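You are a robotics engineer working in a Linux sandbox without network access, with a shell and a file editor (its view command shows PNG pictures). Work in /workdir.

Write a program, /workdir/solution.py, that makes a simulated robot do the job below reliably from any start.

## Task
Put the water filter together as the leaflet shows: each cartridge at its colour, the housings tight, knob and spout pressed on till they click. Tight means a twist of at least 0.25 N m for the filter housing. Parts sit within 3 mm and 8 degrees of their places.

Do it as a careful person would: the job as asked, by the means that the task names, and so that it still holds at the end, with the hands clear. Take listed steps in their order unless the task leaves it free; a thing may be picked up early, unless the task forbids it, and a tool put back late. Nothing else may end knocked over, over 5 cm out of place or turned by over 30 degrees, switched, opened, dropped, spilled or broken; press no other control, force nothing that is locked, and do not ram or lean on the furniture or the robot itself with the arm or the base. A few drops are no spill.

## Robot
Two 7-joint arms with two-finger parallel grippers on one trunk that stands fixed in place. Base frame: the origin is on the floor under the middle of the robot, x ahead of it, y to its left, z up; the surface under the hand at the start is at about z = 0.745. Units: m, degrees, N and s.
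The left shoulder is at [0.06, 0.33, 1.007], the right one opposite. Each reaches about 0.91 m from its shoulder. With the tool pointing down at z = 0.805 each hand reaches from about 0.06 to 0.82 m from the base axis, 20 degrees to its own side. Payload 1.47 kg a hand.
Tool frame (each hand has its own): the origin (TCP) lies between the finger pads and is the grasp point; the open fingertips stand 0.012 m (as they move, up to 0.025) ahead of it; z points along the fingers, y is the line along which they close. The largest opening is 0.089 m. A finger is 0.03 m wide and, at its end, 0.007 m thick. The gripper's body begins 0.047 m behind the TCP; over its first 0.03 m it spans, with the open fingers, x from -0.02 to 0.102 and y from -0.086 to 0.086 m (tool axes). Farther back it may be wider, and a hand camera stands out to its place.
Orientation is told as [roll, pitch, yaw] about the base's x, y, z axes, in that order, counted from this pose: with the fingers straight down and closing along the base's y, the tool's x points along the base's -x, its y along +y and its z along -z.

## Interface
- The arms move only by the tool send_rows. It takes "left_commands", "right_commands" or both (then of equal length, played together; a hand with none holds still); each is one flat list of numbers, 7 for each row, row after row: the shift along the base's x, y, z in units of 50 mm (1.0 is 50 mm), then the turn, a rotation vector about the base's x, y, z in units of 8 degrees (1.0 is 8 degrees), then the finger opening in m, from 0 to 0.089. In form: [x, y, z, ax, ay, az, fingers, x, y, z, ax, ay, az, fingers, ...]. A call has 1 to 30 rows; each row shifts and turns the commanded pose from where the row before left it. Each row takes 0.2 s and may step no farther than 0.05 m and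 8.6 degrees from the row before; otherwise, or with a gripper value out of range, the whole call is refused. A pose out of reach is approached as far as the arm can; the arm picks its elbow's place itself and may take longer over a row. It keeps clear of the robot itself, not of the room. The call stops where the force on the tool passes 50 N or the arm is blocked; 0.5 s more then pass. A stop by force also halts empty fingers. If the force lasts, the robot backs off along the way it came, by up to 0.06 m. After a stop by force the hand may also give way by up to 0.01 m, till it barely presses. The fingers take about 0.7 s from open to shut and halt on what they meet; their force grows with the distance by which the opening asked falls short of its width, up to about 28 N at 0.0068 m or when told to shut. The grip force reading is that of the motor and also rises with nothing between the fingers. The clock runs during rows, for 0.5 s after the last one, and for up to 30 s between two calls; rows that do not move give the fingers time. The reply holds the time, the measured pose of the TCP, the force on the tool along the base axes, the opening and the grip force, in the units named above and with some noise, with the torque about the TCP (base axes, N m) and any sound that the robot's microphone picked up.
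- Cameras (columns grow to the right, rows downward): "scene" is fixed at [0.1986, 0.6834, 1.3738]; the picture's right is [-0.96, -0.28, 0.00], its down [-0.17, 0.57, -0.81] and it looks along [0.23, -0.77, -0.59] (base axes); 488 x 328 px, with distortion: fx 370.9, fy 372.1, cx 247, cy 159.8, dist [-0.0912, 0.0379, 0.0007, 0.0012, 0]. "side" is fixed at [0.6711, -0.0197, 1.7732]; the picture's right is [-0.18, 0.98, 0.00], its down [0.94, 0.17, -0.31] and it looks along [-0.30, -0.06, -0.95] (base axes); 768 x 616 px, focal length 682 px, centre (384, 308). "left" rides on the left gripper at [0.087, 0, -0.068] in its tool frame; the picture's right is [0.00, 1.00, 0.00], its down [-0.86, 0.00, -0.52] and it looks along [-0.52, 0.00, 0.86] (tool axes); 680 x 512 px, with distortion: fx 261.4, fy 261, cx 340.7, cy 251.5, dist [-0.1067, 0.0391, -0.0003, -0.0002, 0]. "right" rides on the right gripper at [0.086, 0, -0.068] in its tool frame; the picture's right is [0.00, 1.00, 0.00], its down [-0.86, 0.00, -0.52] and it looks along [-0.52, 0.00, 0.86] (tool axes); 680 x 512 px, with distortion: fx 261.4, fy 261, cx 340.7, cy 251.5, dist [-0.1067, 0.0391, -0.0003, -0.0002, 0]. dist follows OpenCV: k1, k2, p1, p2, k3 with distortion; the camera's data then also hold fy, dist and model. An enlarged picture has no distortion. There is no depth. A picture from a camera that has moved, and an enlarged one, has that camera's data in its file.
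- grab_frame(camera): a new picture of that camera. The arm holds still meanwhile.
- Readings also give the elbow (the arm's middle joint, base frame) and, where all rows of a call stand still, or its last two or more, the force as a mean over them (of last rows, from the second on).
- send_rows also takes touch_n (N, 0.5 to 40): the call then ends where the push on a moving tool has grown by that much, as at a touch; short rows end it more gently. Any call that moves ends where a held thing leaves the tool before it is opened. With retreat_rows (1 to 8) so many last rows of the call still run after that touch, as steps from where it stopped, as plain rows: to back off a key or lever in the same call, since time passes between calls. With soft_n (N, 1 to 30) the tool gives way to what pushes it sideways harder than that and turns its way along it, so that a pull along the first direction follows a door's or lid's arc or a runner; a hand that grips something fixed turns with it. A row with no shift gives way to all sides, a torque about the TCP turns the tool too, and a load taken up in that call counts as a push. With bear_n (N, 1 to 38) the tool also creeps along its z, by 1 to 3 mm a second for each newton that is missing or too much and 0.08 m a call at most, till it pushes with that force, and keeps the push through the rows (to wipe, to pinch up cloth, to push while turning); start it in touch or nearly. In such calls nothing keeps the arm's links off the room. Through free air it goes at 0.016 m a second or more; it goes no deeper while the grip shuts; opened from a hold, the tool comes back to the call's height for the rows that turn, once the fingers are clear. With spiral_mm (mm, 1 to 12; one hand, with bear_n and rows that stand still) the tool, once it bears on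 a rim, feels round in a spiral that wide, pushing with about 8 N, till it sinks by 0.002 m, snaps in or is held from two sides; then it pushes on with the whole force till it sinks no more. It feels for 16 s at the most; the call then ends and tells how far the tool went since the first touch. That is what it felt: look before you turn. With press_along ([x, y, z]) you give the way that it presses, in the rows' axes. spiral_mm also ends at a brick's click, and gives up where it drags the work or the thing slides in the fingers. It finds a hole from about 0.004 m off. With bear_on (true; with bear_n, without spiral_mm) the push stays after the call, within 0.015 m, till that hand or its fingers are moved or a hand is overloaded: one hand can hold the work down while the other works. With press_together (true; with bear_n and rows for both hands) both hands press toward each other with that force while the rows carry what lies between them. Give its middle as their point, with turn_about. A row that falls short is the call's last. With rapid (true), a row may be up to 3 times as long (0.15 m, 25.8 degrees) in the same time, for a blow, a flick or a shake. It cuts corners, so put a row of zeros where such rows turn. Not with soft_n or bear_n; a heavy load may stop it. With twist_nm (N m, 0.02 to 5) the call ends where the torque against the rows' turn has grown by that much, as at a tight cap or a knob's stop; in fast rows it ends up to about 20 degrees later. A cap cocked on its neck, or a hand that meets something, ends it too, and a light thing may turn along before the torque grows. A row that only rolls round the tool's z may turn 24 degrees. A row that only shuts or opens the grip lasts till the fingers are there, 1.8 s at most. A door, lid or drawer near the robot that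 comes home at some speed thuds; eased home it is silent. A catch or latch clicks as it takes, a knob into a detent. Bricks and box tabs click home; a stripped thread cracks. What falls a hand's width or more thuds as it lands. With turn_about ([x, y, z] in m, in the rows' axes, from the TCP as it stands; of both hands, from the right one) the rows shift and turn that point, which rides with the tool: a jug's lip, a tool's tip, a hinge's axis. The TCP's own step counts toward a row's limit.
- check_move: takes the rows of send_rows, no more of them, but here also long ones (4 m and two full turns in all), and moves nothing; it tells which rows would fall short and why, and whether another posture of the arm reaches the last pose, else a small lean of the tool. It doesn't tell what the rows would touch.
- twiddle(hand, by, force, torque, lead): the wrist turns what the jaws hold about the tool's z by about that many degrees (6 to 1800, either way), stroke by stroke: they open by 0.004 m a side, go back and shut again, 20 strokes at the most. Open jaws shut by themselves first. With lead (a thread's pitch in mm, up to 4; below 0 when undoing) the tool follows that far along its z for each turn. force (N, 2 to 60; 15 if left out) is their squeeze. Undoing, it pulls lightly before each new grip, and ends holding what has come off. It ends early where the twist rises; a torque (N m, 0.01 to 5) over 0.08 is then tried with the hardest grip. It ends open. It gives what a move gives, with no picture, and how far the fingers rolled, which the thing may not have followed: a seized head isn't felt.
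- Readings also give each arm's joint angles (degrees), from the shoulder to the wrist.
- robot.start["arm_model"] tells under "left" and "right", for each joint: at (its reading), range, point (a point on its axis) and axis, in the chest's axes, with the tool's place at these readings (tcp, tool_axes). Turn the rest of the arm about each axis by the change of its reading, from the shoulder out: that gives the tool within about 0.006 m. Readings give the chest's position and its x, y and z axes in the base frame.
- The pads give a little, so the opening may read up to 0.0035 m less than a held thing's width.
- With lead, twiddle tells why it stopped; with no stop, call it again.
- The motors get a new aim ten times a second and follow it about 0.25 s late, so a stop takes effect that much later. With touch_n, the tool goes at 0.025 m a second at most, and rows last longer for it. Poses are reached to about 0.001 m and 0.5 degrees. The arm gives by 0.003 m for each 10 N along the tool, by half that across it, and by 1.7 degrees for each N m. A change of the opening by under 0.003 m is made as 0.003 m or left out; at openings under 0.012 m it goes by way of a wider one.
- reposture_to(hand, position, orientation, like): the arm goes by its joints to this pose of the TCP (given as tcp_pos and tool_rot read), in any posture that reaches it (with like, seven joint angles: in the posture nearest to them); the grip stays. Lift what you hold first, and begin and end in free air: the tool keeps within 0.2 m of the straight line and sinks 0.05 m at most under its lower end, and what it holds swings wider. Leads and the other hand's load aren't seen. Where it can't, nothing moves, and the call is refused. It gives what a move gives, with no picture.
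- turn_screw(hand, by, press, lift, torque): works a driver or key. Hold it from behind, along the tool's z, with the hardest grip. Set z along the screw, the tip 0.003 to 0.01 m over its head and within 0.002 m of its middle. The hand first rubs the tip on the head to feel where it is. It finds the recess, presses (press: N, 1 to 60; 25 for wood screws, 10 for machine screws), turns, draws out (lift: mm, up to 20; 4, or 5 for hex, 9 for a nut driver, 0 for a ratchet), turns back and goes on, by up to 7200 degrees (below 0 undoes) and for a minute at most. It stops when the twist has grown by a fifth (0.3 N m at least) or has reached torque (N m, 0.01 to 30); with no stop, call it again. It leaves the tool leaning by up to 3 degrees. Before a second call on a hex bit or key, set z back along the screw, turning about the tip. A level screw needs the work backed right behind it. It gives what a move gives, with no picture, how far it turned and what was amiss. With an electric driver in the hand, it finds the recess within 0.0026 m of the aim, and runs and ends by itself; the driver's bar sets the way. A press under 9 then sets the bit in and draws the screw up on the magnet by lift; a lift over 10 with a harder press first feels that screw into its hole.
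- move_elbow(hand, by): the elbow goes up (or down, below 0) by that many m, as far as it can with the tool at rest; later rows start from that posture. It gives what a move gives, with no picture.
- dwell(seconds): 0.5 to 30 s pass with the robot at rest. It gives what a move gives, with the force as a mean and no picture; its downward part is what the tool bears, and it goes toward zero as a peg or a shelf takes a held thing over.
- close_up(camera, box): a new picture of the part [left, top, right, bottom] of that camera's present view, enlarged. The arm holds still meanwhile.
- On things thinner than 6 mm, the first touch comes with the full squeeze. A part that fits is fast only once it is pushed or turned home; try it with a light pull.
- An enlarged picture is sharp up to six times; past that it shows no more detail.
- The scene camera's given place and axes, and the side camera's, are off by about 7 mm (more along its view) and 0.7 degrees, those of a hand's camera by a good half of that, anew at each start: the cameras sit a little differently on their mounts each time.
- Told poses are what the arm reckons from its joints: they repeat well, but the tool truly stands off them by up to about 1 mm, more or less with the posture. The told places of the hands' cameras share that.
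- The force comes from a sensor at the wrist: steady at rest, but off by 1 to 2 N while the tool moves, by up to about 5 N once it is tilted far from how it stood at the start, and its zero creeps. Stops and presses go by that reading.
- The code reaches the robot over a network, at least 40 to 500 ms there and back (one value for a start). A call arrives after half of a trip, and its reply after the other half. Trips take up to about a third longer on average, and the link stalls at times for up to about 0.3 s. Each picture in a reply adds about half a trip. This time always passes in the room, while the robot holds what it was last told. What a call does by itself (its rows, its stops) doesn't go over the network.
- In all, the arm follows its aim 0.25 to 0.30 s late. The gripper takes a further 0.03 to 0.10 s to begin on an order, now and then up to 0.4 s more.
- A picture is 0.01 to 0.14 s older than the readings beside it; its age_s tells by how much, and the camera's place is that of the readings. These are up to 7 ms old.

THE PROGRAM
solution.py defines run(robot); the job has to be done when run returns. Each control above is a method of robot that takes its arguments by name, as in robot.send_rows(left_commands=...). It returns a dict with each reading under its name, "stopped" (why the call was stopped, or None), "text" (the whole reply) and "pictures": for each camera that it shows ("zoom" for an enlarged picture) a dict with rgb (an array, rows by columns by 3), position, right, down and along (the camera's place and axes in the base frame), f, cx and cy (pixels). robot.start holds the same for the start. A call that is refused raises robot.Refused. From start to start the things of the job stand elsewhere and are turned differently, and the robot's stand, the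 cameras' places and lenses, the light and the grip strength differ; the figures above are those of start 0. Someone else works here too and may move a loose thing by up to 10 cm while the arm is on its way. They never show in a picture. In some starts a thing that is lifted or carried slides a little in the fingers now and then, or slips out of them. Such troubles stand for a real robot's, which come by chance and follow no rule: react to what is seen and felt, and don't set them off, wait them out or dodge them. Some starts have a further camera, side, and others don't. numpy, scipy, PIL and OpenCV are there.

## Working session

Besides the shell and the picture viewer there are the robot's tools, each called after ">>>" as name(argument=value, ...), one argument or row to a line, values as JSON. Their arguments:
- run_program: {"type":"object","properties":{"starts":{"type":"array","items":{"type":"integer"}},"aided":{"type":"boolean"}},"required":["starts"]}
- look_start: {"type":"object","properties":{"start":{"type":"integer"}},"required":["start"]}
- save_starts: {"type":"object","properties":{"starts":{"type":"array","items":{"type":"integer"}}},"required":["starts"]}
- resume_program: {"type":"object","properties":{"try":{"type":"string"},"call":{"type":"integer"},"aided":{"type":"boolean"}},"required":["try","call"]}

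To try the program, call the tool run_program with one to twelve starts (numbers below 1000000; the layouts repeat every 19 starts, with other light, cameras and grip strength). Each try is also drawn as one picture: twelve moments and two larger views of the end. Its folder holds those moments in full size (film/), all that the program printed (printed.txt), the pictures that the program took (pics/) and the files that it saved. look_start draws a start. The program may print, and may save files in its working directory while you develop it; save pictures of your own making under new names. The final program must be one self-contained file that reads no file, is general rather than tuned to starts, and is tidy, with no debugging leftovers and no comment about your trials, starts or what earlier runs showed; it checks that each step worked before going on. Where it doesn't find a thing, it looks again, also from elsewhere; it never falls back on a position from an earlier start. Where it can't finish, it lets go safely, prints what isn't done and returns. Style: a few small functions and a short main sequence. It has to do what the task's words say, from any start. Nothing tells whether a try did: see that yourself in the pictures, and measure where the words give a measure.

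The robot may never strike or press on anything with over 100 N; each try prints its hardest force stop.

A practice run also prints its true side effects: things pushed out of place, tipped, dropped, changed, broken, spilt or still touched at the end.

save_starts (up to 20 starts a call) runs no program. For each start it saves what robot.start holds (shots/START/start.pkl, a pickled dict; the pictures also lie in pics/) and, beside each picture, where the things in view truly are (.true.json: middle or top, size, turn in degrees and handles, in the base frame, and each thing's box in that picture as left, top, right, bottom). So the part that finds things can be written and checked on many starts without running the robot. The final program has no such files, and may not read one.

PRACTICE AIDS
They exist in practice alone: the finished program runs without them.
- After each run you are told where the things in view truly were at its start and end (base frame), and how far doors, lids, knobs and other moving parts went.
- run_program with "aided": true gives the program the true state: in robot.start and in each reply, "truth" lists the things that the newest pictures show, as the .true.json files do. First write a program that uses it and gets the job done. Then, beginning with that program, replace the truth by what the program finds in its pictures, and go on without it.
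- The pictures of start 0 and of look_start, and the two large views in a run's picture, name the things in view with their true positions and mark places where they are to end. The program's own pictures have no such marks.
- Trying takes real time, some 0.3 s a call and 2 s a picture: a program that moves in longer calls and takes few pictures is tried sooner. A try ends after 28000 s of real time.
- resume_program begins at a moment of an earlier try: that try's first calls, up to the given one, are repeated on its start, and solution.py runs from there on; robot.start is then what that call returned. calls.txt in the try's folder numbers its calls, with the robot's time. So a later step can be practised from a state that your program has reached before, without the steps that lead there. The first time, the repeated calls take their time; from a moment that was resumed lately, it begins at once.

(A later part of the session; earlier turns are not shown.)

```bash
cd /workdir && cat src/d_shape.py src/e_parts.py
```

```text
# ---------------------------------------------------------------- shapes

def circle(radius, z, x=0.0, y=0.0, start=0.0, end=2 * np.pi):
    angles = np.linspace(start, end, int(24 + 1500 * radius))
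    return np.c_[x + radius * np.cos(angles), y + radius * np.sin(angles), z + 0 * angles]


def stroke(*corners, step=0.003):
    """Points along a line through these corners."""
    pieces = [np.linspace(a, b, int(np.linalg.norm(np.subtract(a, b)) / step) + 1, endpoint=False)
              for a, b in zip(corners, corners[1:])]
    return np.vstack(pieces + [corners[-1]])


def rectangle(x, y, z):
    return [stroke((x[i], y[0], z), (x[i], y[1], z)) for i in (0, 1)] + \
           [stroke((x[0], y[i], z), (x[1], y[i], z)) for i in (0, 1)]


def rod(radius, low, high, x=0.0, y=0.0):
    """An upright cylinder, as its two ends and its radius."""
    return x, y, low, x, y, high, radius


def hidden(points, eye, rods):
    """Which points lie behind one of the rods."""
    axes, lengths = unit(rods[:, 3:6] - rods[:, :3]), np.linalg.norm(rods[:, 3:6] - rods[:, :3], axis=1)
    start, way = points[:, None] - rods[:, :3], (eye - points)[:, None]
    height, climb = (start * axes).sum(-1), (way * axes).sum(-1) + 1e-9
    first, last = np.clip(np.sort([(3e-4 - height) / climb, (lengths - 3e-4 - height) / climb], 0), 0, 1)
    start, way = start - height[..., None] * axes, way - climb[..., None] * axes
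    nearest = np.clip(-(start * way).sum(-1) / (way * way).sum(-1), first, last)
    return np.any((first < last) & (np.linalg.norm(start + nearest[..., None] * way, axis=-1) < rods[:, 6] - 3e-4), 1)


class Shape:
    """A kind of thing: the rods that make it up, its sharp edges, the ways it may rest and its rounded top rims."""

    def __init__(self, name, rods, lines, rests, brims=()):
        self.name, self.rods, self.lines, self.rests, self.brims = name, np.array(rods), lines, rests, brims
        self.length = self.rods[:, 5].max()

    @cached_property
    def cloud(self):
        """Points that fill the rods."""
        ends, radius = self.rods[:, :6].reshape(-1, 3), self.rods[:, 6].max()
        points = grid(*np.c_[ends.min(0) - radius, ends.max(0) + radius], step=0.003)
        return points[hidden(points, points + 1e-6, self.rods + [0, 0, -0.001, 0, 0, 0.001, 0.001])]

    def outline(self, eye):
        """Points and tangents of the edges and of the rods' contours, as seen from `eye`."""
        lines, facing = list(self.lines), np.arctan2(eye[1], eye[0])
        for radius, z in self.brims:      # seen from above, only the far side of a rounded rim makes an edge
            near = np.arccos(min(1, radius / np.hypot(*eye[:2]))) * (eye[2] > z)
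            lines.append(circle(radius, z, start=facing + near, end=facing - near + 2 * np.pi))
        for a, b, radius in zip(self.rods[:, :3], self.rods[:, 3:6], self.rods[:, 6]):
            across = np.cross(unit(b - a), eye - a)
            sine = min(1, radius / np.linalg.norm(across))
            toward, across = np.cross(unit(across), unit(b - a)) * sine, unit(across) * np.sqrt(1 - sine ** 2)
            if sine < 0.8 and np.linalg.norm(b - a) > 0.005:
                lines += [stroke(a, b) + radius * (toward + side * across) for side in (1, -1)]
        return np.vstack([(line[1:] + line[:-1]) / 2 for line in lines]), \
            unit(np.vstack([np.diff(line, axis=0) for line in lines]))


class Thing:
    """A shape at a pose."""

    def __init__(self, shape, pose):
        self.shape, self.pose = shape, pose

    @property
    def rods(self):
        rods = self.shape.rods
        return np.c_[self.pose(rods[:, :3]), self.pose(rods[:, 3:6]), rods[:, 6]]

    @property
    def middle(self):
        return self.pose((0, 0, self.shape.length / 2))

    def match(self, view, reach, others=()):
        """Pairs the visible outline with edges in a picture; a list that is empty if too little is in sight."""
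        points, tangents = self.shape.outline(self.pose.inverse()(view.camera.p))
        rods = np.vstack([thing.rods for thing in (self, *others)])
        seen = view.sees(self.pose(points)) & ~hidden(self.pose(points), view.camera.p, rods)
        if seen.sum() < 12:
            return []
        return [(view, points[seen], *view.edges(self.pose(points[seen]), tangents[seen] @ self.pose.R.T, reach))]

    def adjust(self, matches, frame, spread, tolerance):
        """Brings the outline onto the matched edges; gives the share of it that then lies on them.

        `spread` tells how far the thing may shift along and turn about the axes of `frame`;
        six more numbers tell the same for the camera on its mount.
        """
        if not matches:
            return 0.0
        arm, start, spread = matches[0][0].arm, frame.inverse() @ self.pose, np.r_[spread, np.zeros(6)][:12]
        mount, free = arm.mount, np.eye(12)[spread > 0] * spread

        def misses(steps):
            self.pose, arm.mount = frame.nudged((steps @ free)[:6]) @ start, mount.nudged((steps @ free)[6:])
            return np.concatenate([np.where(found, ((view.project(self.pose(points)) - pixels) * normals).sum(1), 1)
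                                   for view, points, pixels, normals, found in matches]) / tolerance

        steps = np.zeros(len(free))
        for _ in range(5):
            miss = misses(steps)
            slopes = np.transpose([(misses(steps + 1e-3 * step) - miss) / 1e-3 for step in np.eye(len(free))])
            weighted = 0.2 * slopes.T / (1 + miss ** 2)
            steps -= np.linalg.solve(weighted @ slopes + np.eye(len(free)), weighted @ miss + steps)
        return np.mean(np.abs(misses(steps)) < 2)

    def fit(self, views, frame, spread, reach=0.003, others=()):
        """Matches and adjusts from coarse to fine."""
        fine = max(0.0007, 2 * np.linalg.norm(views[0].camera.p - self.pose.p) / views[0].focal[0])
        for reach in np.geomspace(max(reach, fine), fine, 4):
            support = self.adjust(sum((self.match(view, reach, others) for view in views), []), frame, spread, reach / 4)
        return support


# ---------------------------------------------------------------- the parts
# A mark is (colours, inside, outside): these colours show at the level points `inside`, and less at `outside`.
# A rest is (the shape's pose, the yaws to try, its marks about that pose's foot).

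def disc(z, outer, inner=0.0):
    points = grid((-outer, outer), (-outer, outer), (z, z), step=0.001)
    return points[np.abs(np.hypot(points[:, 0], points[:, 1]) - (outer + inner) / 2) <= (outer - inner) / 2]


def blob(colours, z, radius, hole=0.0):
    return colours, disc(z, radius, hole), disc(z, radius + 0.006, radius)


def patch(colours, z, x, y, rim=0.006):
    points = grid((x[0] - rim, x[1] + rim), (y[0] - rim, y[1] + rim), (z, z), step=rim / 4)
    inside = np.all((points[:, :2] >= (x[0], y[0])) & (points[:, :2] <= (x[1], y[1])), 1)
    return colours, points[inside], points[~inside]


def upright(z, *marks, yaws=(0,)):
    return Pose((0, 0, z)), yaws, marks


def lying(length, radius, *marks):
    return [(Pose((-length / 2, 0, TABLE + radius), euler(pitch=90)), range(yaw, yaw + 180, 6), marks) for yaw in (0, 180)]


def cartridge(name, side, top):
    return Shape(name, [rod(0.017, 0, 0.095)], [circle(0.017, 0), circle(0.017, 0.095), circle(0.0079, 0.095)],
                 [upright(TABLE, blob(top, 0.095, 0.017), blob(side, 0.05, 0.017), blob(side, 0.01, 0.017))])


PALE = "white grey"
BOSSES, KNOB_PIN, SPOUT_PIN = ((0, 0.085), (0, 0), (0, -0.085)), (-0.026, -0.163), (0.024, -0.163)
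POSTS = [(0.0195, 0, 0.0117, *boss) for boss in BOSSES] + [(0.006, 0.0117, 0.0282, *boss) for boss in BOSSES] + \
        [(0.004, 0, 0.0102, *KNOB_PIN), (0.005, 0, 0.014, *SPOUT_PIN)]
MANIFOLD = Shape(
    "manifold", [rod(*post) for post in POSTS],
    [circle(radius, top, x, y) for radius, _, top, x, y in POSTS] +
    [line for _, y in BOSSES for line in rectangle((-0.044, -0.030), (y - 0.025, y + 0.025), 0)],
    [upright(TABLE + 0.030, patch(PALE, 0, (-0.05, 0.05), (-0.195, 0.125)),
             ("blue glass", *(np.vstack([points + (*boss, 0) for boss in BOSSES]) for points in blob("", 0.024, 0.007)[1:])),
             yaws=range(-90, 90, 2))])
RING = Shape("ring", [rod(0.0275, 0, 0.004)], [circle(0.0275, 0), circle(0.0275, 0.004), circle(0.0215, 0.004)],
             [upright(TABLE + 0.011, blob("red", 0.002, 0.0275, 0.0215),
                      ("red", disc(0.002, 0.0275, 0.0215), disc(0.002, 0.018)))])
CARTRIDGES = {"white": cartridge("sediment cartridge", PALE, PALE),
              "black": cartridge("carbon cartridge", "black", "black grey"),
              "orange": cartridge("ceramic cartridge", "orange", "orange tan")}
STOPPER = Shape("stopper", [rod(0.0192, 0.007, 0.0097), rod(0.007, 0.0097, 0.0233)],
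                [circle(0.0192, 0.007), circle(0.0192, 0.0097), circle(0.017, 0.0123), circle(0.007, 0.0233)],
                [upright(TABLE, blob("blue", 0.01, 0.019))])
HOUSING = Shape("housing", [rod(0.0272, 0, 0.0126), rod(0.0244, 0.0126, 0.1382)],
                [circle(0.0272, 0), circle(0.0272, 0.0126), circle(0.0245, 0.1226)],
                [upright(TABLE, blob(PALE, 0.138, 0.0245), blob("glass", 0.07, 0.024), blob("glass " + PALE, 0.008, 0.027)),
                 *lying(0.14, 0.026, patch("glass", 0, (-0.056, 0.05), (-0.023, 0.023)),
                        patch(PALE, 0.012, (0.052, 0.07), (-0.022, 0.022)),
                        patch(PALE, 0.012, (-0.07, -0.058), (-0.024, 0.024)))], brims=[(0.0246, 0.1382)])
KNOB = Shape("knob", [rod(0.013, 0, 0.018)], [circle(0.013, 0), circle(0.013, 0.018), circle(0.011, 0.02)],
             [upright(TABLE, blob("green", 0.012, 0.013))])
PIPE = [(0, 0, 0.025)] + [(0.03 - 0.03 * np.cos(a), 0, 0.124 + 0.03 * np.sin(a)) for a in np.linspace(0, np.pi, 9)] + \
       [(0.06, 0, 0.117)]
SPOUT = Shape("spout", [rod(0.0106, 0, 0.025)] + [(*a, *b, 0.006) for a, b in zip(PIPE, PIPE[1:])],
              [circle(0.0106, 0.025), circle(0.006, 0.117, 0.06)],
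              [(Pose((0, 0, TABLE + 0.010), euler(pitch=2)), range(yaw, yaw + 30, 3),
                [patch(PALE, -0.005, (-0.029, 0.056), (-0.033, 0.033))]) for yaw in range(0, 360, 30)])
BOARD = [(0, -0.21, 0), (0.19, -0.21, 0.265), (0.19, 0.21, 0.265), (0, 0.21, 0)]
LEAFLET = Shape("leaflet", [rod(0.001, 0, 0.001)], [stroke(BOARD[i - 1], BOARD[i], step=0.01) for i in (0, 1, 3)],
                [upright(TABLE, (PALE, grid((0, 0.14), (-0.21, 0.21), (0, 0), step=0.004), np.vstack(
                    [grid(x, y, (0, 0), step=0.004) for x, y in (((-0.012, 0), (-0.21, 0.21)), ((0, 0.02), (0.21, 0.25)),
                                                                 ((0, 0.02), (-0.25, -0.21)))])), yaws=range(-30, 30, 2))])


def plane(views, colours, xs, ys, z):
    """A map of how much these colours show at a level plane, as a mean over the views."""
    points = np.dstack(np.meshgrid(xs, ys, z, indexing="ij"))
    seen = [view.sees(points) for view in views]
    shares = [view.sample(sum(view.shares[name] for name in colours.split()), view.project(points)) for view in views]
    return np.float32(np.sum(np.multiply(seen, shares), 0) / np.maximum(np.sum(seen, 0), 1))


def scan(views, shape, low, high, step, count=1, apart=0.025):
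    """The best matches of a shape's marks between two corners, as (score, thing), best first."""
    found = []
    for rest, yaws, marks in shape.rests:
        rim = int(max(np.hypot(*points[:, :2].T).max() for _, _, points in marks) / step) + 2
        xs, ys = (np.arange(low[i] - rim * step, high[i] + rim * step, step) for i in (0, 1))
        scores, bins = 1, (np.arange(-rim, rim + 2) - 0.5) * step
        for colours, *sides in marks:
            picture = plane(views, colours, xs, ys, rest.p[2] + sides[0][0, 2])
            kernels = [np.subtract(*(np.histogram2d(*(side @ euler(yaw).T)[:, :2].T, bins)[0] / len(side) for side in sides))
                       for yaw in yaws]
            scores *= np.clip([cv2.filter2D(picture, -1, kernel)[rim:-rim, rim:-rim] for kernel in kernels], 0.01, 1)
        best = scores.max(0) ** (1 / len(marks))
        for _ in range(count):
            i, j = np.unravel_index(best.argmax(), best.shape)
            pose = Pose((xs[i + rim], ys[j + rim], 0), euler(yaws[scores[:, i, j].argmax()])) @ rest
            found.append((best[i, j], Thing(shape, pose)))
            cv2.circle(best, (j, i), int(apart / step), -1, -1)
    return sorted(found, key=lambda pair: -pair[0])
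```

```bash
cd /workdir && cat src/f_bench.py src/g_plan.py
```

```text
# ---------------------------------------------------------------- the bench

KIT = {RING: 3, STOPPER: 3, HOUSING: 3, KNOB: 1, SPOUT: 1, **{shape: 1 for shape in list(CARTRIDGES.values())[::-1]}}
ON_TABLE = (0.003, 0.003, 0, 0, 0, 0.05)      # how a thing on the table may differ from a first guess


def likely(views, candidates, others=(), reach=0.005):
    """Fits the candidates of a scan to the edges in the views; gives the likely ones, best first."""
    ranked = [(score, thing.fit(views, Pose(thing.middle), ON_TABLE, reach, others), thing)
              for score, thing in candidates if score > 0.15]
    return [thing for _, support, thing in sorted(ranked, key=lambda r: -r[0] * r[1] ** 2) if support > 0.35]


def leaflet_clouds(views, low):
    """Points on each leaflet that leans at the back of the table."""
    board = grid((0, 1), (-0.21, 0.21), step=0.015) @ [np.subtract(BOARD[1], BOARD[0]), (0, 1, 0)]
    for score, leaflet in scan(views, LEAFLET, low, (0.93, 0.75), 0.004, 2, apart=0.35):
        if score > 0.55:
            leaflet.fit(views, leaflet.pose, (0.005, 0.01, 0, 0, 0, 0.03), reach=0.015)
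            yield leaflet.pose(board)


def overlap(thing, other):
    """Whether two things would take up the same room."""
    return np.mean(cKDTree(other.pose(other.shape.cloud)).query(thing.pose(thing.shape.cloud))[0] < 0.003) > 0.08


@cache
def gripper_cloud(opening):
    """Points that fill the gripper, its camera and the wrist, in the tool frame."""
    tip, half = fingertip(opening), opening / 2
    finger = np.vstack([grid((-0.015, 0.015), (half, half + 0.007), (tip - 0.009, tip), step=0.006),
                        grid((-0.015, 0.015), (half, half + 0.013), (tip - 0.039, tip - 0.009), step=0.008),
                        stroke((0, half + 0.020, tip - 0.040), (0, half + 0.046, -0.062), step=0.006),
                        grid((-0.007, 0.007), (half + 0.030, half + 0.046), (-0.080, -0.060), step=0.008)])
    body = grid((-0.037, 0.037), (-0.051, 0.051), (-0.156, -0.046), step=0.015)
    body[:, 0] *= np.interp(body[:, 2], (-0.156, -0.046), (1, 0.68))
    return np.vstack([finger, finger * [1, -1, 1], body,
                      grid((-0.056, -0.03), (-0.018, 0.018), (-0.12, -0.08), step=0.014),
                      grid((0.073, 0.108), (-0.013, 0.013), (-0.097, -0.064), step=0.013),
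                      stroke((0.09, 0, -0.097), (0.04, 0, -0.15), step=0.01),
                      *(circle(0.05, z)[::4] for z in np.arange(-0.29, -0.15, 0.02))])


class Bench:
    """The table with all that is on it, and the two arms that work there."""

    def __init__(self, robot):
        self.arms = Arm(robot, "left"), Arm(robot, "right")
        self.manifold, self.loose, self.fitted = None, [], []
        self.corner, self.wall, self.clutter = None, -0.35, np.zeros((0, 3))

    def survey(self):
        """Pictures of the whole table, from two sides with each hand."""
        views = []
        for arm in self.arms:
            self.rise(arm)
            arm.grip(0.012)
        for x, y, z, yaw, pitch in ((0.60, 0.20, 1.09, 180, 15), (0.40, 0.17, 1.11, 20, 0)):
            for arm in sorted(self.arms, key=lambda arm: arm.side * arm.pose.p[1]):
                arm.swing(Pose((x, arm.side * y, z), tool_axes(arm.side * yaw, pitch)))
                arm.go(arm.pose)
            views += [arm.look(1) for arm in self.arms]
        return views

    def find_edges(self, views):
        """Finds the table's front edge and the wall beside its right edge."""
        xs, ys = np.arange(0.2, 1.0, 0.004), np.arange(-0.7, 0.7, 0.004)
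        cloth = plane(views, "table", xs, ys, TABLE) > 0.4
        self.corner = np.array([xs[np.argmax(cloth.mean(1) > 0.2)], ys[np.argmax(cloth.mean(0) > 0.2)]])
        self.wall = self.corner[1] - 0.03

    def take_stock(self, views):
        """Finds the parts that are not fitted yet, and what else stands on the table."""
        self.find_edges(views)
        self.loose = []
        for shape, count in KIT.items():
            count -= sum(thing.shape is shape for thing in self.fitted)
            for thing in likely(views, scan(views, shape, self.corner, (0.88, 0.55), 0.003, count + 3) if count else []):
                if count and not any(overlap(thing, other) for other in self.loose + self.fitted):
                    self.loose.append(thing)
                    count -= 1
        self.map_clutter(views)

    def map_clutter(self, views):
        """Notes whatever else is in the way: what all views show to stand on the table, and the leaflets."""
        xs, ys = np.arange(self.corner[0] + 0.012, 1.0, 0.004), np.arange(self.corner[1] + 0.012, 0.7, 0.004)
        known = cKDTree(np.vstack([thing.pose(thing.shape.cloud) for thing in self.others()]))
        clouds, filled = [], np.ones((len(xs), len(ys)), bool)
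        for z in TABLE + np.arange(0.008, 0.2, 0.008):
            colours = "black red orange tan brown blue" + " white grey" * int(z < TABLE + 0.01)
            filled = (plane(views, colours, xs, ys, z) > 0.8) & (cv2.dilate(np.uint8(filled), None) > 0)
            points = np.dstack(np.meshgrid(xs, ys, z, indexing="ij"))
            filled[filled] = known.query(points[filled], distance_upper_bound=0.012)[0] > 1
            clouds.append(points[filled])
        self.clutter = np.vstack([*clouds, self.manifold.pose(grid((-0.05, 0.05), (-0.195, 0.125), (-0.028, 0), step=0.005)),
                                  *leaflet_clouds(views, (self.manifold.pose.p[0] + 0.07, ys[0]))])

    def others(self, *apart):
        return [thing for thing in (self.manifold, *self.loose, *self.fitted) if thing not in apart]

    def obstacles(self, *apart):
        """Points that fill everything on the table but these things."""
        return np.vstack([self.clutter] + [thing.pose(thing.shape.cloud) for thing in self.others(*apart)])

    def way_up(self, arm, pose, load=None):
        """The poses that lead from this one to where the arm can swing freely with its load."""
        load, way = load or arm.held, [pose]
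        while way[-1].p[2] < max(1.05, 0.97 + (load.shape.length if load else 0)):
            pose = way[-1] + 0.025 * UP
            while arm.stretch(pose) > REACH:
                pose += 0.004 * unit((arm.shoulder - pose.p) * [1, 1, 0])
            way.append(pose)
        return way + [way[-1] + (0, max(0, self.wall + 0.17 - way[-1].p[1]), 0)]

    def rise(self, arm):
        way = self.way_up(arm, arm.pose)
        if np.linalg.norm(way[-1].p - way[0].p) > 0.01:
            arm.go(*way[1:])

    def travel(self, arm, pose):
        """Goes to a pose by way of the free air above the table."""
        self.rise(arm)
        way = self.way_up(arm, pose)
        arm.swing(way[-1])
        arm.go(*way[-2::-1])

    def make_room(self, worker):
        """Parks the other arm out of the way."""
        for arm in self.arms:
            park = Pose((0.28, 0.42 if arm.side > 0 else self.wall + 0.18, 1.12), tool_axes(arm.side * 70))
            if arm is not worker and np.linalg.norm(arm.pose.p - park.p) > 0.02:
                self.travel(arm, park)

    def look_round(self, point):
        """Two enlarged views of a point from well above it, from either side."""
        arm, views = self.arms[int(point[1] < 0)], []
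        self.make_room(arm)
        for yaw in (55, -55):
            R = tool_axes(heading(point - arm.shoulder) + yaw)
            pose = self.way_up(arm, Pose(point + 0.13 * R[:, 0], R))[-1]
            camera = pose @ arm.mount
            self.travel(arm, Pose(pose.p, turn(np.cross(camera.axis, unit(point - camera.p))) @ R))
            arm.go(arm.pose)
            views.append(arm.look(4))
        return views

    def calibrate(self, arm):
        """Finds how the camera truly sits on the hand, from views of the manifold all round."""
        self.make_room(arm)
        views, matches = [], []
        for yaw, aside, height in ((45, 0, 0.19), (135, 0.11, 0.25), (225, 0, 0.19), (315, 0.11, 0.21)):
            middle = self.manifold.pose((0, arm.side * aside - 0.01, 0))
            R = tool_axes(heading(middle - arm.shoulder) + arm.side * yaw)
            arm.swing(self.way_up(arm, Pose(middle + 0.03 * R[:, 0] + height * UP, R))[-1])
            arm.go(arm.pose + (middle[2] + height - arm.pose.p[2]) * UP)
            views.append(arm.look())
            _, seen = scan(views[-1:], MANIFOLD, self.manifold.pose.p - 0.02, self.manifold.pose.p + 0.02, 0.002)[0]
            seen.fit(views[-1:], seen.pose, (0.005, 0.005, 0.005, 0.005, 0.005, 0.03), 0.005, self.loose)
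            matches += seen.match(views[-1], 0.001, self.loose)
            self.rise(arm)
        spread = (0.005, 0.005, 0, 0, 0, 0.03, 0.005, 0.005, 0.005, 0.008, 0.008, 0.008)
        for tolerance in (0.01, 0.003, 0.001):
            self.manifold.adjust(matches, self.manifold.pose, spread, tolerance)
        if self.manifold.fit(views, self.manifold.pose, spread, 0.001, self.loose) < 0.4:
            raise Trouble(f"the {arm.name} camera does not show the manifold clearly")
        arm.doubt = 0.003


# ---------------------------------------------------------------- choosing grasps

class Grip:
    """A way to hold a shape: where the fingertips lie on it, and their gap when shut on it and when open."""

    def __init__(self, point, width, opening, lean=0, spin=0, aside=0.0):
        sine, tip = np.sin(np.radians(lean)), fingertip(width)
        tips, lift = ((-0.02 * sine, aside, tip), 0.007 * abs(sine)) if abs(lean) < 45 else ((0, 0, tip - 0.008), 0)
        self.width, self.opening = width, opening
        self.hold = Pose(tips, tool_axes(spin, lean).T) @ Pose(-lift * UP - point)      # the shape's pose on the tool


LEANS, SIDEWAYS = (0, -12, 12, -24, 24), (90, -90, 75, -75, 105, -105)
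GRIPS = {RING: [Grip((0, 0, 0.0003), 0.011, 0.020, aside=0.0216)],
         STOPPER: [Grip((0, 0, 0.0145), 0.014, 0.034, lean) for lean in LEANS],
         HOUSING: [Grip((0, 0, 0.117), 0.049, 0.068, lean) for lean in LEANS] +
                  [Grip((0, 0, 0.062), 0.048, 0.064, lean) for lean in SIDEWAYS],
         KNOB: [Grip((0, 0, 0.005), 0.026, 0.044, lean) for lean in LEANS],
         SPOUT: [Grip((0.03, 0, 0.103), 0.072, 0.089, lean, spin) for lean in LEANS for spin in (90, 270)],
         **{shape: [Grip((0, 0, 0.065), 0.034, 0.054, lean) for lean in LEANS] for shape in CARTRIDGES.values()}}
PUSHES = {KNOB: [Grip((0, 0, 0.02), 0, 0)],
          SPOUT: [Grip((0.03, 0, 0.16), 0, 0, 0, spin) for spin in range(0, 360, 45)]}


def standoff(thing, hold):
    """How far the tool has to draw back to be clear of a thing and have it in view."""
    return 0.06 - hold(thing.shape.cloud)[:, 2].min()


def stance(bench, arm, thing, hold, opening, obstacles, lift=0.03):
    """The cost of having a thing in this hold where it is, and the best twist about the thing's axis for that."""
    options, back = [], standoff(thing, hold)
    for spin in (0,) if thing.shape is SPOUT else range(0, 360, 10):
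        pose = thing.pose @ Pose(R=euler(spin)) @ hold.inverse()
        tilt, stretch = angle(pose.axis, -UP), max(map(arm.stretch, (pose, pose.back(back), pose + lift * UP)))
        if tilt < 62 and stretch < REACH:
            options.append((tilt / 15 + max(0, stretch - 0.58) / 0.03 + abs(arm.bearings(pose)[1]) / 120, spin, pose))
    best, hand = (np.inf, None), gripper_cloud(opening)
    for cost, spin, pose in sorted(options, key=lambda option: option[0]):
        if cost < best[0]:
            way, floor = bench.way_up(arm, pose, thing), pose(hand)[:, 2].min()
            points = np.vstack([place(hand) for place in (*way[:7:2], pose.back(back / 2), pose.back(back))] +
                               [(place @ hold)(thing.shape.cloud[::9]) for place in way[1:]
                                if np.linalg.norm((place.p - pose.p)[:2]) > 0.003])
            near = obstacles[(obstacles[:, 2] > floor - 0.001) & (np.linalg.norm(obstacles - pose.p, axis=1) < 0.35)]
            gap = min(0.025, points[:, 1].min() - bench.wall, cKDTree(near).query(points, distance_upper_bound=0.03)[0].min())
            cost += (0.025 - gap) / 0.004
            if cost < best[0] and gap > 0.001 and floor > TABLE:
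                low, high = arm.posture(pose), arm.posture(way[-1])
                if low is not None and high is not None and np.abs(low - high).max() < 1.5:
                    best = cost, Pose(R=euler(spin))
    return best


def choose(bench, things, grips, arms, seat=None, more=()):
    """The best thing, arm, grip and tool pose in the thing's frame; if it can be, one that also serves at the seat."""
    options = []
    for thing in things:
        obstacles = np.vstack([bench.obstacles(thing), *more])
        for arm, grip in product(arms, grips):
            cost, twist = stance(bench, arm, thing, grip.hold, grip.opening, obstacles)
            if twist and cost < min([option[0] for option in options] + [np.inf]):
                cost += min(20, seat.stance(bench, arm, grip, grip.hold, thing)[0]) if seat else 0
                options.append((cost, thing, arm, grip, twist @ grip.hold.inverse()))
    if not options:
        raise Trouble("no hand can get at it")
    return min(options, key=lambda option: option[0])[1:]


class Seat:
    """Where a shape is let go: at `offset` from `base`, after going down over it by `depth`; it then sinks by `drop`."""

    def __init__(self, shape, base, offset, depth, drop=0.0, yaw=0):
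        self.shape, self.base, self.offset = shape, base, Pose(offset, euler(yaw))
        self.hover, self.drop = depth + 0.02, drop
        self.part = Thing(shape, self.pose)

    @property
    def pose(self):
        return self.base.pose @ self.offset

    def stance(self, bench, arm, grip, hold, *apart):
        obstacles = bench.obstacles(self.base, *apart)
        return stance(bench, arm, Thing(self.shape, self.pose), hold, grip.opening, obstacles, self.hover)
```

```bash
cd /workdir && cat src/h_work.py src/i_main.py; cat mk.sh dev/hooks.py dev/t_main.py
```

```text
# ---------------------------------------------------------------- handling

IN_HAND = (0.002, 0.001, 0.002, 0.01, 0.04, 0.02)      # how a held thing may differ from a first guess
LEVEL = (0.002, 0.002, 0, 0, 0, 0.002)                 # the same for a thing whose height is known


def approach(bench, arm, thing, grasp, opening):
    """Brings the hand to where it has a thing in view and can go straight in to the grasp."""
    bench.make_room(arm)
    arm.grip(opening)
    bench.travel(arm, (thing.pose @ grasp).back(standoff(thing, grasp.inverse())))


def find_again(bench, arm, thing):
    """Looks closely for a thing on the table; tells whether it lies about as expected."""
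    views, before, middle = [arm.look(2 if thing.shape.length < 0.1 else 1)], thing.pose, thing.middle
    candidates = [(0.5, Thing(thing.shape, before))] + scan(views, thing.shape, middle - 0.04, middle + 0.04, 0.002)
    found = likely(views, candidates, bench.others(thing))
    if not found:
        raise Trouble("it is not where it was")
    thing.pose = found[0].pose
    return np.linalg.norm(thing.pose.p - before.p) < 0.01 and np.abs(thing.pose.R - before.R).max() < 0.2


def close_in(arm, thing, grasp):
    """Goes straight in to a grasp, feeling for anything in the way."""
    pose = thing.pose @ grasp
    arm.settle(pose.back(standoff(thing, grasp.inverse()) - 0.02))
    if not arm.move(pose.back(0.005), touch_n=5):
        arm.move(pose, step=0.002, touch_n=5)
    if np.linalg.norm(pose.p - arm.pose.p) > 0.003:
        raise Trouble("the fingers met something on the way in")


def seize(arm, thing, grip, grasp):
    close_in(arm, thing, grasp)
    if abs(arm.grip(0) - grip.width) > 0.004:
        arm.grip(grip.opening)
        raise Trouble("the fingers did not close on it")
    arm.held, arm.hold, arm.style, arm.origin = thing, arm.pose.inverse() @ thing.pose, grip, thing.pose


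def let_go(arm):
    """Opens the fingers and draws back; gives the thing that was held."""
    thing, arm.held = arm.held, None
    thing.pose = arm.pose @ arm.hold
    arm.grip(min(arm.style.opening, arm.style.width * 1.45))
    arm.go(arm.pose.back(standoff(thing, arm.hold)), step=0.015)
    return thing


def take(bench, seat):
    """Picks up a part for a seat; gives the arm that holds it."""
    things = [thing for thing in bench.loose if thing.shape is seat.shape]
    if not things:
        raise Trouble("it is not in sight")
    for _ in range(3):
        thing, arm, grip, grasp = choose(bench, things, GRIPS[seat.shape], bench.arms, seat)
        approach(bench, arm, thing, grasp, grip.opening)
        if find_again(bench, arm, thing):
            seize(arm, thing, grip, grasp)
            bench.loose.remove(thing)
            bench.rise(arm)
            return arm
    raise Trouble("it does not show clearly")


def hand_over(bench, giver, seat):
    """Holds out a part that was lying, for the other hand to take it by its top; gives that arm."""
    taker, thing = bench.arms[giver is bench.arms[0]], giver.held
    meetings = []
    for yaw in (90, 70, 110):
        thing.pose = Pose((0.42, 0, 1.04), euler(taker.side * yaw, 45)) @ Pose((0, 0, -thing.shape.length / 2))
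        cost, twist = stance(bench, giver, thing, giver.hold, 0.089, bench.obstacles())
        meetings.append((cost + abs(yaw - 90) / 20, thing.pose @ (twist or Pose())))
    thing.pose = min(meetings, key=lambda meeting: meeting[0])[1]
    offer = thing.pose @ giver.hold.inverse()
    _, _, grip, grasp = choose(bench, [thing], GRIPS[thing.shape][:len(LEANS)], [taker], seat, [offer(gripper_cloud(0.07))])
    bench.travel(giver, offer)
    taker.grip(grip.opening)
    taker.swing((thing.pose @ grasp).back(0.2))
    taker.go((thing.pose @ grasp).back(standoff(thing, grip.hold)))
    if thing.fit([taker.look()], Pose(offer.p), (0.004,) * 3 + (0.04,) * 3, 0.006) < 0.3:
        raise Trouble("it does not sit in the fingers as it should")
    seize(taker, thing, grip, grasp)
    let_go(giver)
    return taker


def line_up(bench, arm, seat, twist):
    """Hovers over a seat and lines the held part up with it by sight; gives the tool's pose at the seat."""
    part = arm.held
    for _ in range(4):
        view, part.pose, base = arm.look(), arm.pose @ arm.hold, Thing(seat.base.shape, seat.base.pose)
        if part.fit([view], arm.pose, IN_HAND) < 0.4:
            raise Trouble("it does not sit in the fingers as it should")
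        if base.fit([view], Pose(seat.pose.p), LEVEL, others=bench.others(seat.base) + [part]) < 0.3:
            raise Trouble(f"the {base.shape.name} does not show clearly")
        arm.hold = arm.pose.inverse() @ part.pose
        goal = base.pose @ seat.offset @ twist @ arm.hold.inverse()
        arm.settle(goal + seat.hover * UP)
        if np.linalg.norm(arm.pose.p - view.tool.p) < 0.0015:
            break
    return goal


def lower(arm, goal):
    """Pushes the held part down into its seat, feeling round for the way in if it stays on a rim."""
    for feel in ({}, {}, dict(spiral_mm=4), dict(spiral_mm=6)):
        arm.move(arm.pose + min(0, goal.p[2] - arm.pose.p[2]) * UP, step=0.002, touch_n=4)
        arm.send([np.zeros(6)] * 10, bear_n=15, press_along=[0, 0, -1], **feel)
        if abs(arm.read("opening") - arm.style.width) > 0.004:
            raise Trouble("it has left the fingers")
        if arm.pose.p[2] < goal.p[2] + 0.002:
            return
    raise Trouble("it does not go into its seat")


def check_seated(bench, arm, part, pose):
    """Makes sure by sight that a part has come to rest at this pose."""
    part.pose = pose
    support = part.fit([arm.look()], pose, ON_TABLE, others=bench.others(part))
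    if support < 0.35 or np.linalg.norm(part.pose.p - pose.p) > 0.0045:
        raise Trouble("it does not sit in its place")


def put(bench, arm, seat):
    """Brings the held part to its seat and lets go of it there."""
    bench.make_room(arm)
    _, twist = seat.stance(bench, arm, arm.style, arm.hold)
    if not twist:
        raise Trouble("this hand does not reach its place")
    bench.travel(arm, seat.pose @ twist @ arm.hold.inverse() + seat.hover * UP)
    goal = line_up(bench, arm, seat, twist)
    if seat.drop:
        arm.move(goal, step=0.002, touch_n=3)
    else:
        lower(arm, goal)
    let_go(arm)
    check_seated(bench, arm, seat.part, seat.pose + -seat.drop * UP)
    bench.fitted.append(seat.part)


def set_down(bench, arm):
    """Puts the held part on a free spot, as nearly upright as the grip allows, or else back where it came from."""
    part, obstacles = arm.held, bench.obstacles()
    spots = grid((bench.corner[0] + 0.08, 0.64), (bench.wall + 0.15, 0.33), step=0.03)
    room = np.minimum(cKDTree(obstacles[:, :2]).query(spots)[0], 0.11) - 0.02 * np.abs(spots[:, 1])
    poses = [Pose((*spot, 0), euler(yaw)) @ rest for rest, _, _ in part.shape.rests if rest.p[2] == TABLE
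             for spot in spots[np.argsort(-room)[:6]] for yaw in (0,)]
    for pose in poses + [arm.origin]:
        _, twist = stance(bench, arm, Thing(part.shape, pose), arm.hold, arm.style.opening, obstacles)
        if twist:
            break
    goal = pose @ (twist or Pose()) @ arm.hold.inverse()
    bench.make_room(arm)
    bench.travel(arm, goal + 0.04 * UP)
    arm.move(goal + -0.005 * UP, step=0.002, touch_n=4)
    bench.loose.append(let_go(arm))


def touch_top(arm, pose):
    """Feels for the top of a part with the shut fingertips; gives how far it stands above this pose of the tool."""
    arm.grip(0)
    arm.settle(pose + 0.012 * UP)
    arm.move(pose + -0.004 * UP, step=0.001, touch_n=3)
    return arm.pose.p[2] - pose.p[2]


def screw(bench, seat):
    """Screws a housing that stands on its boss down till it is tight."""
    housing, home = seat.part, seat.pose + -0.0088 * UP
    _, arm, grip, grasp = choose(bench, [housing], GRIPS[HOUSING][:1], bench.arms)
    approach(bench, arm, housing, grasp, grip.opening)
    check_seated(bench, arm, housing, Pose((*home.p[:2], housing.pose.p[2]), housing.pose.R))
    housing.pose.p = (housing.pose.p + (*home.p[:2], housing.pose.p[2])) / 2
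    close_in(arm, housing, grasp)
    for _ in range(3):
        if "torque" in str(arm.call("twiddle", hand=arm.name, by=1440, force=25, torque=0.4, lead=3)):
            break
    else:
        raise Trouble("it does not get tight")
    housing.pose.p[2] = home.p[2]
    arm.grip(grip.opening)
    arm.go(arm.pose.back(standoff(housing, grip.hold)))
    excess = touch_top(arm, Pose(home((0, 0, 0.141 + fingertip(0))), arm.pose.R))
    arm.go(arm.pose + 0.03 * UP)
    if abs(excess) > 0.002:
        raise Trouble("it is tight, but not all the way down")


def press(bench, seat):
    """Pushes a part home with the shut fingertips, toward its foot and harder and harder, till it clicks."""
    part = seat.part
    _, arm, grip, grasp = choose(bench, [part], PUSHES[part.shape], bench.arms)
    approach(bench, arm, part, grasp, 0)
    check_seated(bench, arm, part, seat.pose)
    pose, tare = part.pose @ grasp, arm.read("wrist_force")
    line, shift = unit(pose.back(-fingertip(0)).p - part.pose.p), np.zeros(3)
    touch_top(arm, pose)
    while not arm.clicks and arm.pose.p[2] > pose.p[2] - 0.006:
        push = arm.read("wrist_force") - tare
        if np.linalg.norm(push) > 46:
            break
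        step = 3e-4 * (push - (push @ line) * line) - 0.0012 * line
        if arm.send([np.r_[step, 0, 0, 0], np.zeros(6)]):
            break
        shift += step
    if not arm.state["stopped"]:
        arm.send([np.r_[-shift / 4, 0, 0, 0]] * 4)
    arm.go(pose + 0.04 * UP)
    if not arm.clicks:
        raise Trouble("it does not click")
# ---------------------------------------------------------------- the job

def read_labels(views, manifold):
    """The colours of the labels beside the three bosses."""
    labels = [manifold.pose(grid((-0.040, -0.034), (y - 0.018, y + 0.018), (0, 0), step=0.003)) for _, y in BOSSES]

    def amount(colour, points):
        return sum(np.sum(view.sample(view.shares[colour], view.project(points)[None]) * view.sees(points)) for view in views)
    return max(permutations(CARTRIDGES), key=lambda colours: sum(map(amount, colours, labels)))


def prepare(bench):
    """Finds everything; gives the seats in the order of the leaflet."""
    views = bench.survey()
    bench.find_edges(views)
    bench.manifold = manifold = scan(views, MANIFOLD, bench.corner, (0.75, 0.3), 0.003)[0][1]
    for arm in bench.arms:
        bench.calibrate(arm)
    bench.take_stock(views)
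    cartridges = [Seat(CARTRIDGES[colour], manifold, (*boss, 0.012), 0.018)
                  for boss, colour in zip(BOSSES, read_labels(views, manifold))]
    return [*(Seat(RING, manifold, (*boss, 0.0232), 0.008, drop=0.0232) for boss in BOSSES), *cartridges,
            *(Seat(STOPPER, seat.part, (0, 0, 0.088), 0.007) for seat in cartridges),
            *(Seat(HOUSING, manifold, (*boss, 0.0128), 0.113) for boss in BOSSES),
            Seat(KNOB, manifold, (*KNOB_PIN, 0), 0.012), Seat(SPOUT, manifold, (*SPOUT_PIN, 0), 0.016, yaw=-90)]


def install(bench, seat):
    """Brings a part to its seat, unless it is there already, and makes it fast."""
    if seat.part not in bench.fitted:
        arm = take(bench, seat)
        if arm.hold.axis[2] > -0.7:
            arm = hand_over(bench, arm, seat)
        put(bench, arm, seat)
    if seat.shape is HOUSING:
        screw(bench, seat)
    if seat.shape in PUSHES and not any(arm.clicks for arm in bench.arms):
        press(bench, seat)


def clear_hands(bench):
    """Lets go of whatever is held, safely, and lifts both hands away."""
    for arm in sorted(bench.arms, key=lambda arm: arm.held is not None):
        if arm.held and arm.grip(0) > arm.style.width / 2:
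            set_down(bench, arm)
        arm.held = None
        if arm.pose.axis[2] > -0.85:
            arm.go(arm.pose.back(0.08))
        bench.rise(arm)


def insist(bench, name, step, *arguments):
    """Does a step; after trouble, frees the hands, looks at the table anew and tries again."""
    for attempt in range(6):
        try:
            if attempt:
                clear_hands(bench)
            if attempt and len(bench.clutter):
                bench.take_stock(bench.survey())
            return step(bench, *arguments)
        except Trouble as trouble:
            print(f"Trouble with the {name}: {trouble}")
    raise Trouble(f"the {name} and all that comes after it")


def run(robot):
    bench = Bench(robot)
    try:
        for seat in insist(bench, "first look", prepare):
            for arm in bench.arms:
                arm.clicks = 0
            insist(bench, seat.shape.name, install, seat)
    except Trouble as trouble:
        print("Not done:", trouble)
    for _ in range(3):
        with suppress(Trouble):
            return clear_hands(bench)
cd /workdir; cat src/*.py > dev/lib.py; cat dev/lib.py dev/hooks.py dev/${1:-t_main}.py > solution.py; python -c "import solution"
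# ---- development hooks
import pickle, time
LOG=[]; NOTES=[]; B=[None]; CALLS=[0]
def now(): return max(a.state['time_s'] for a in B[0].arms)
def note(*a): NOTES.append(f'{now():.0f} c{CALLS[0]} '+' '.join(str(x) for x in a))
_vinit=View.__init__
def vinit(self,arm,picture):
    _vinit(self,arm,picture); self.index=len(LOG); CALLS[0]+=1
    LOG.append(dict({k:v for k,v in picture.items() if k!='rgb'},jpg=cv2.imencode('.png',picture['rgb'])[1],arm=arm.name,p=arm.pose.p,R=arm.pose.R,opening=self.opening,mount=(arm.mount.p,arm.mount.R),t=arm.state['time_s'],fits=[]))
View.__init__=vinit
_fit=Thing.fit
def fit(self,views,*a,**k):
    p0=self.pose; s=_fit(self,views,*a,**k)
    if len(views)==1:
        LOG[views[0].index]['fits'].append((self.shape.name,(p0.p,p0.R),(self.pose.p,self.pose.R),s))
        import sys; who=sys._getframe(1).f_code.co_name
        if who not in('<listcomp>','likely'): note('  fit',who,f'v{views[0].index}',self.shape.name[:9],f'{s:.2f}','d',((self.pose.p-p0.p)*1000).round(1),'r',Rotation.from_matrix(self.pose.R@p0.R.T).as_rotvec(degrees=True).round(1),'at',self.pose.p.round(4))
    return s
Thing.fit=fit
_call=Arm.call
def call(self,control,**k):
    CALLS[0]+=1; t=self.state['time_s']; s=_call(self,control,**k)
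    opt={a:b for a,b in k.items() if a in('touch_n','bear_n','spiral_mm','by')}
    if 'leant' in self.state['text']: _print('LEANT',now(),control,[l for l in self.state['text'].split('\n') if 'leant' in l],self.read('joint angles'))
    if s or opt or self.state.get('heard') or np.abs(self.read('wrist_force')).max()>6: note('  ',self.name[0],control,opt,self.pose.p.round(4),'F',self.read('wrist_force'),'o',self.read('opening'),str(s or '')[:110],self.state.get('heard') or '')
    return s
Arm.call=call
def trace(name):
    f=globals()[name]
    def g(*a,**k):
        t0=time.process_time(); r=f(*a,**k); x=''
        if name=='choose': x=f'{r[0].shape.name} {r[0].middle.round(3)} {r[1].name} tilt {angle((r[0].pose@r[3]).axis,-UP):.0f} roll {r[1].bearings(r[0].pose@r[3])[1]:.0f} cpu {time.process_time()-t0:.1f}'
        if name=='find_again': x=f'{r} v{len(LOG)-1} {a[2].pose.p.round(4)} '+' '.join(f'{f[3]:.2f}' for f in LOG[-1]['fits'])
        if name=='seize': x=f'{a[0].read("opening")} {a[0].hold.p.round(4)}'
        if name=='touch_top': x=f'{r*1000:.1f}'
        if name=='lower': x=f'{((a[0].pose.p-a[1].p)*1000).round(1)}'
        note(name,x); return r
    globals()[name]=g
for n in('choose','find_again','seize','lower','hand_over','put','screw','press','touch_top'): trace(n)
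def dump(**more):
    b=B[0]; more.update(mounts={a.name:(a.mount.p,a.mount.R) for a in b.arms},manifold=b.manifold and (b.manifold.pose.p,b.manifold.pose.R))
    pickle.dump(LOG,open('log.pkl','wb')); pickle.dump(more,open('more.pkl','wb')); open('notes.txt','w').write('\n'.join(NOTES)+'\n')
_run=run; _Bench=Bench.__init__
def binit(self,robot): _Bench(self,robot); B[0]=self
Bench.__init__=binit
_print=print; SEEN=[]
def print(*a):
    import traceback,sys
    tb=sys.exc_info()[2]; where='>'.join(f.name for f in traceback.extract_tb(tb) if f.name not in('g','run','install','insist')) if tb else ''
    note('#####',*a,where); _print(f'{now():.0f}',' '.join(map(str,a)).replace('; the commanded pose is now the measured one','')[:110],where,'|',CUR[0])
    if tb:
        SEEN.append((CUR[0],where))
        if SEEN.count(SEEN[-1])>=MAXREP: raise SystemError('stop')
CUR=['']; MAXREP=3
_install=install
def install(bench,seat):
    CUR[0]=f'{seat.shape.name[:4]}{seat.offset.p[1]:+.2f}' if seat.shape is not STOPPER else 'stop-'+seat.base.shape.name[:3]; note('=====',CUR[0]); _install(bench,seat)
_ts=Bench.take_stock
def ts(self,V):
    _ts(self,V); note('stock',f'v{V[0].index}',[(t.shape.name[:3],*t.middle.round(3).tolist(),int(angle(t.pose.axis,UP))) for t in self.loose])
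Bench.take_stock=ts
def run(robot):
    try: _run(robot)
    except SystemError: pass
    finally: dump()
```

```bash
cd /workdir && ls runs | tail -30; ls dev; cat dev/t_drop.py dev/show.py dev/n.sh dev/mkres.py; sh mk.sh t_main
```

```text
015_start16
015_start2
015_start5
016_start0
016_start12
016_start16
016_start2
016_start3
016_start7
017_start2
018_start2
019_start16
020_start16
021_start16
022_start3
023_start3
024_start39
024_start42
024_start44
024_start46
024_start47
024_start51
024_start52
024_start55
024_start56
026_start39
026_start47
026_start52
026_start56
027_start52
dims.py
dims2.py
dims3.py
ds.py
hooks.py
lg.py
lib.py
m1.py
m2.py
man.json
meas.py
mkres.py
montage.py
mount0L.pkl
n.sh
show.py
t_cal.py
t_cls.py
t_col.py
t_det.py
t_drop.py
t_fa.py
t_fr.py
t_fr2.py
t_fr3.py
t_ik.py
t_main.py
t_meet.py
t_meet2.py
t_plan.py
t_sp.py
t_sp2.py
t_stock.py
t_survey.py
t_sw.py
t_top.py
x0.py
x1.py
x2.py
x3.py
# practice only: lets parts fall on purpose, to collect pictures of fallen parts
def run(robot):
    b=Bench(robot); truths={}
    try:
        seats=prepare(b); del LOG[:]
        for seat in [seats[k] for k in (0,1,6,7,8,12,3,4,13)]:
            try:
                clear_hands(b); arm=take(b,seat); arm.go(arm.pose+(0,0,0)); arm.held=None; arm.grip(min(.089,arm.style.opening+.01))
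            except Trouble as t:
                _print(seat.shape.name,t)
                for a in b.arms: a.held=None; a.grip(.06)
                b.loose=[x for x in b.loose if x.shape is not seat.shape or seat.shape in(RING,STOPPER)]
        clear_hands(b); note('dropped'); del LOG[:]
        T={}
        g0=robot.grab_frame
        def grab(**k):
            r=g0(**k)
            for t in r.get('truth',[]): T[(t['name'],*np.round(t['centre'],2))]=t
            return r
        robot.grab_frame=grab
        b.survey(); truths['all']=list(T.values()); truths['ex']=[]
        for t in truths['all']:
            if any(w in t['name'] for w in('ring','cartridge','tap knob','swan')) and t['centre'][2]>.7 and not('cartridge'==t['name'].split()[-1] and t['tilt']<10):
                try: V=b.look_round(np.array(t['centre'])+np.random.normal(0,.004,3)); truths['ex'].append((t,V[0].index))
                except Trouble as e: _print(t['name'],e)
                _print(t['name'],t['centre'],t['tilt'],t['yaw'])
    finally: dump(**truths)
# show.py RUN:VIEW ...   draws the views with their fits
from ds import *
import sys
SHP={s.name:s for s in list(KIT)+[MANIFOLD]}
def getview(run,k,cache={}):
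    if run not in cache: cache[run]=load(run)
    L=cache[run]; k%=len(L); P=L[k]; P['rgb']=cv2.imdecode(P['jpg'],1)
    a=FA(P['p'],P['R'],P['opening'],P['arm']); a.mount=Pose(*P['mount']); a.doubt=.003
    if k<12: a.mount=Pose(*pickle.load(open(f'/workdir/runs/{run}/more.pkl','rb'))['mounts'][P['arm']])
    v=View(a,P); v.rgb=P['rgb']; v.log=P; v.index=k; return v
if __name__=='__main__':
    ims=[];lab=[];w=500
    for x in sys.argv[1:]:
        if ':' not in x: w=int(x); continue
        run,k=x.split(':'); run=run.replace('_','_start') if 'start' not in run else run; v=getview(run,int(k)); F=v.log['fits'][:4]
        ims.append(draw(v,[Thing(SHP[f[0]],Pose(*f[2])) for f in F])); lab.append(f'{x} t{v.log["t"]:.0f} '+' '.join(f'{f[3]:.2f}' for f in F))
    sheet(ims,cols=min(3,len(ims)),w=w,labels=lab)
# n.sh RUN FROM TO  (time range)
awk -v a=$2 -v b=$3 '$1>=a && $1<=b' /workdir/runs/$1/notes.txt | grep -v "send_rows {'touch_n': 5}.*o 0.[0-9]*  *$" | sed -e 's/; the command.*//; s/stopped in row/row/; s/ (\(left\|right\) hand)//; s/the force on the tool changed by as much as was asked/TOUCH/; s/send_rows //; s/  */ /g' | cut -c1-${4:-170}
# mkres.py RUN BODY : builds solution.py = lib + hooks + state of RUN + BODY
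import sys,pickle,numpy as np,glob
runs=sys.argv[1].split(',')
S={}
for run in runs:
    m=pickle.load(open(f'/workdir/runs/{run}/more.pkl','rb'))
    S[run]=dict(mounts={k:(v[0].tolist(),v[1].tolist()) for k,v in m['mounts'].items()},manifold=(m['manifold'][0].tolist(),m['manifold'][1].tolist()))
src=''.join(open(f).read() for f in sorted(glob.glob('/workdir/src/*.py')))
open('/workdir/dev/lib.py','w').write(src)
open('/workdir/solution.py','w').write(src+open('/workdir/dev/hooks.py').read()+f'\nSTATE={S[runs[0]]!r}\n'+'''
def restore(robot):
    robot.start['pictures']={n:robot.grab_frame(camera=n)['pictures'][n] for n in('left','right')}
    b=Bench(robot); b.manifold=Thing(MANIFOLD,Pose(*STATE['manifold'])); b.wall=-.42
    for a in b.arms: a.mount=Pose(*STATE['mounts'][a.name]); a.doubt=.003; a.opening=float(a.read('opening'))
    b.clutter=b.manifold.pose(grid((-0.05, 0.05), (-0.195, 0.125), (-0.028, 0), step=0.005))
    return b
'''+open(f'/workdir/dev/{sys.argv[2]}.py').read())
```

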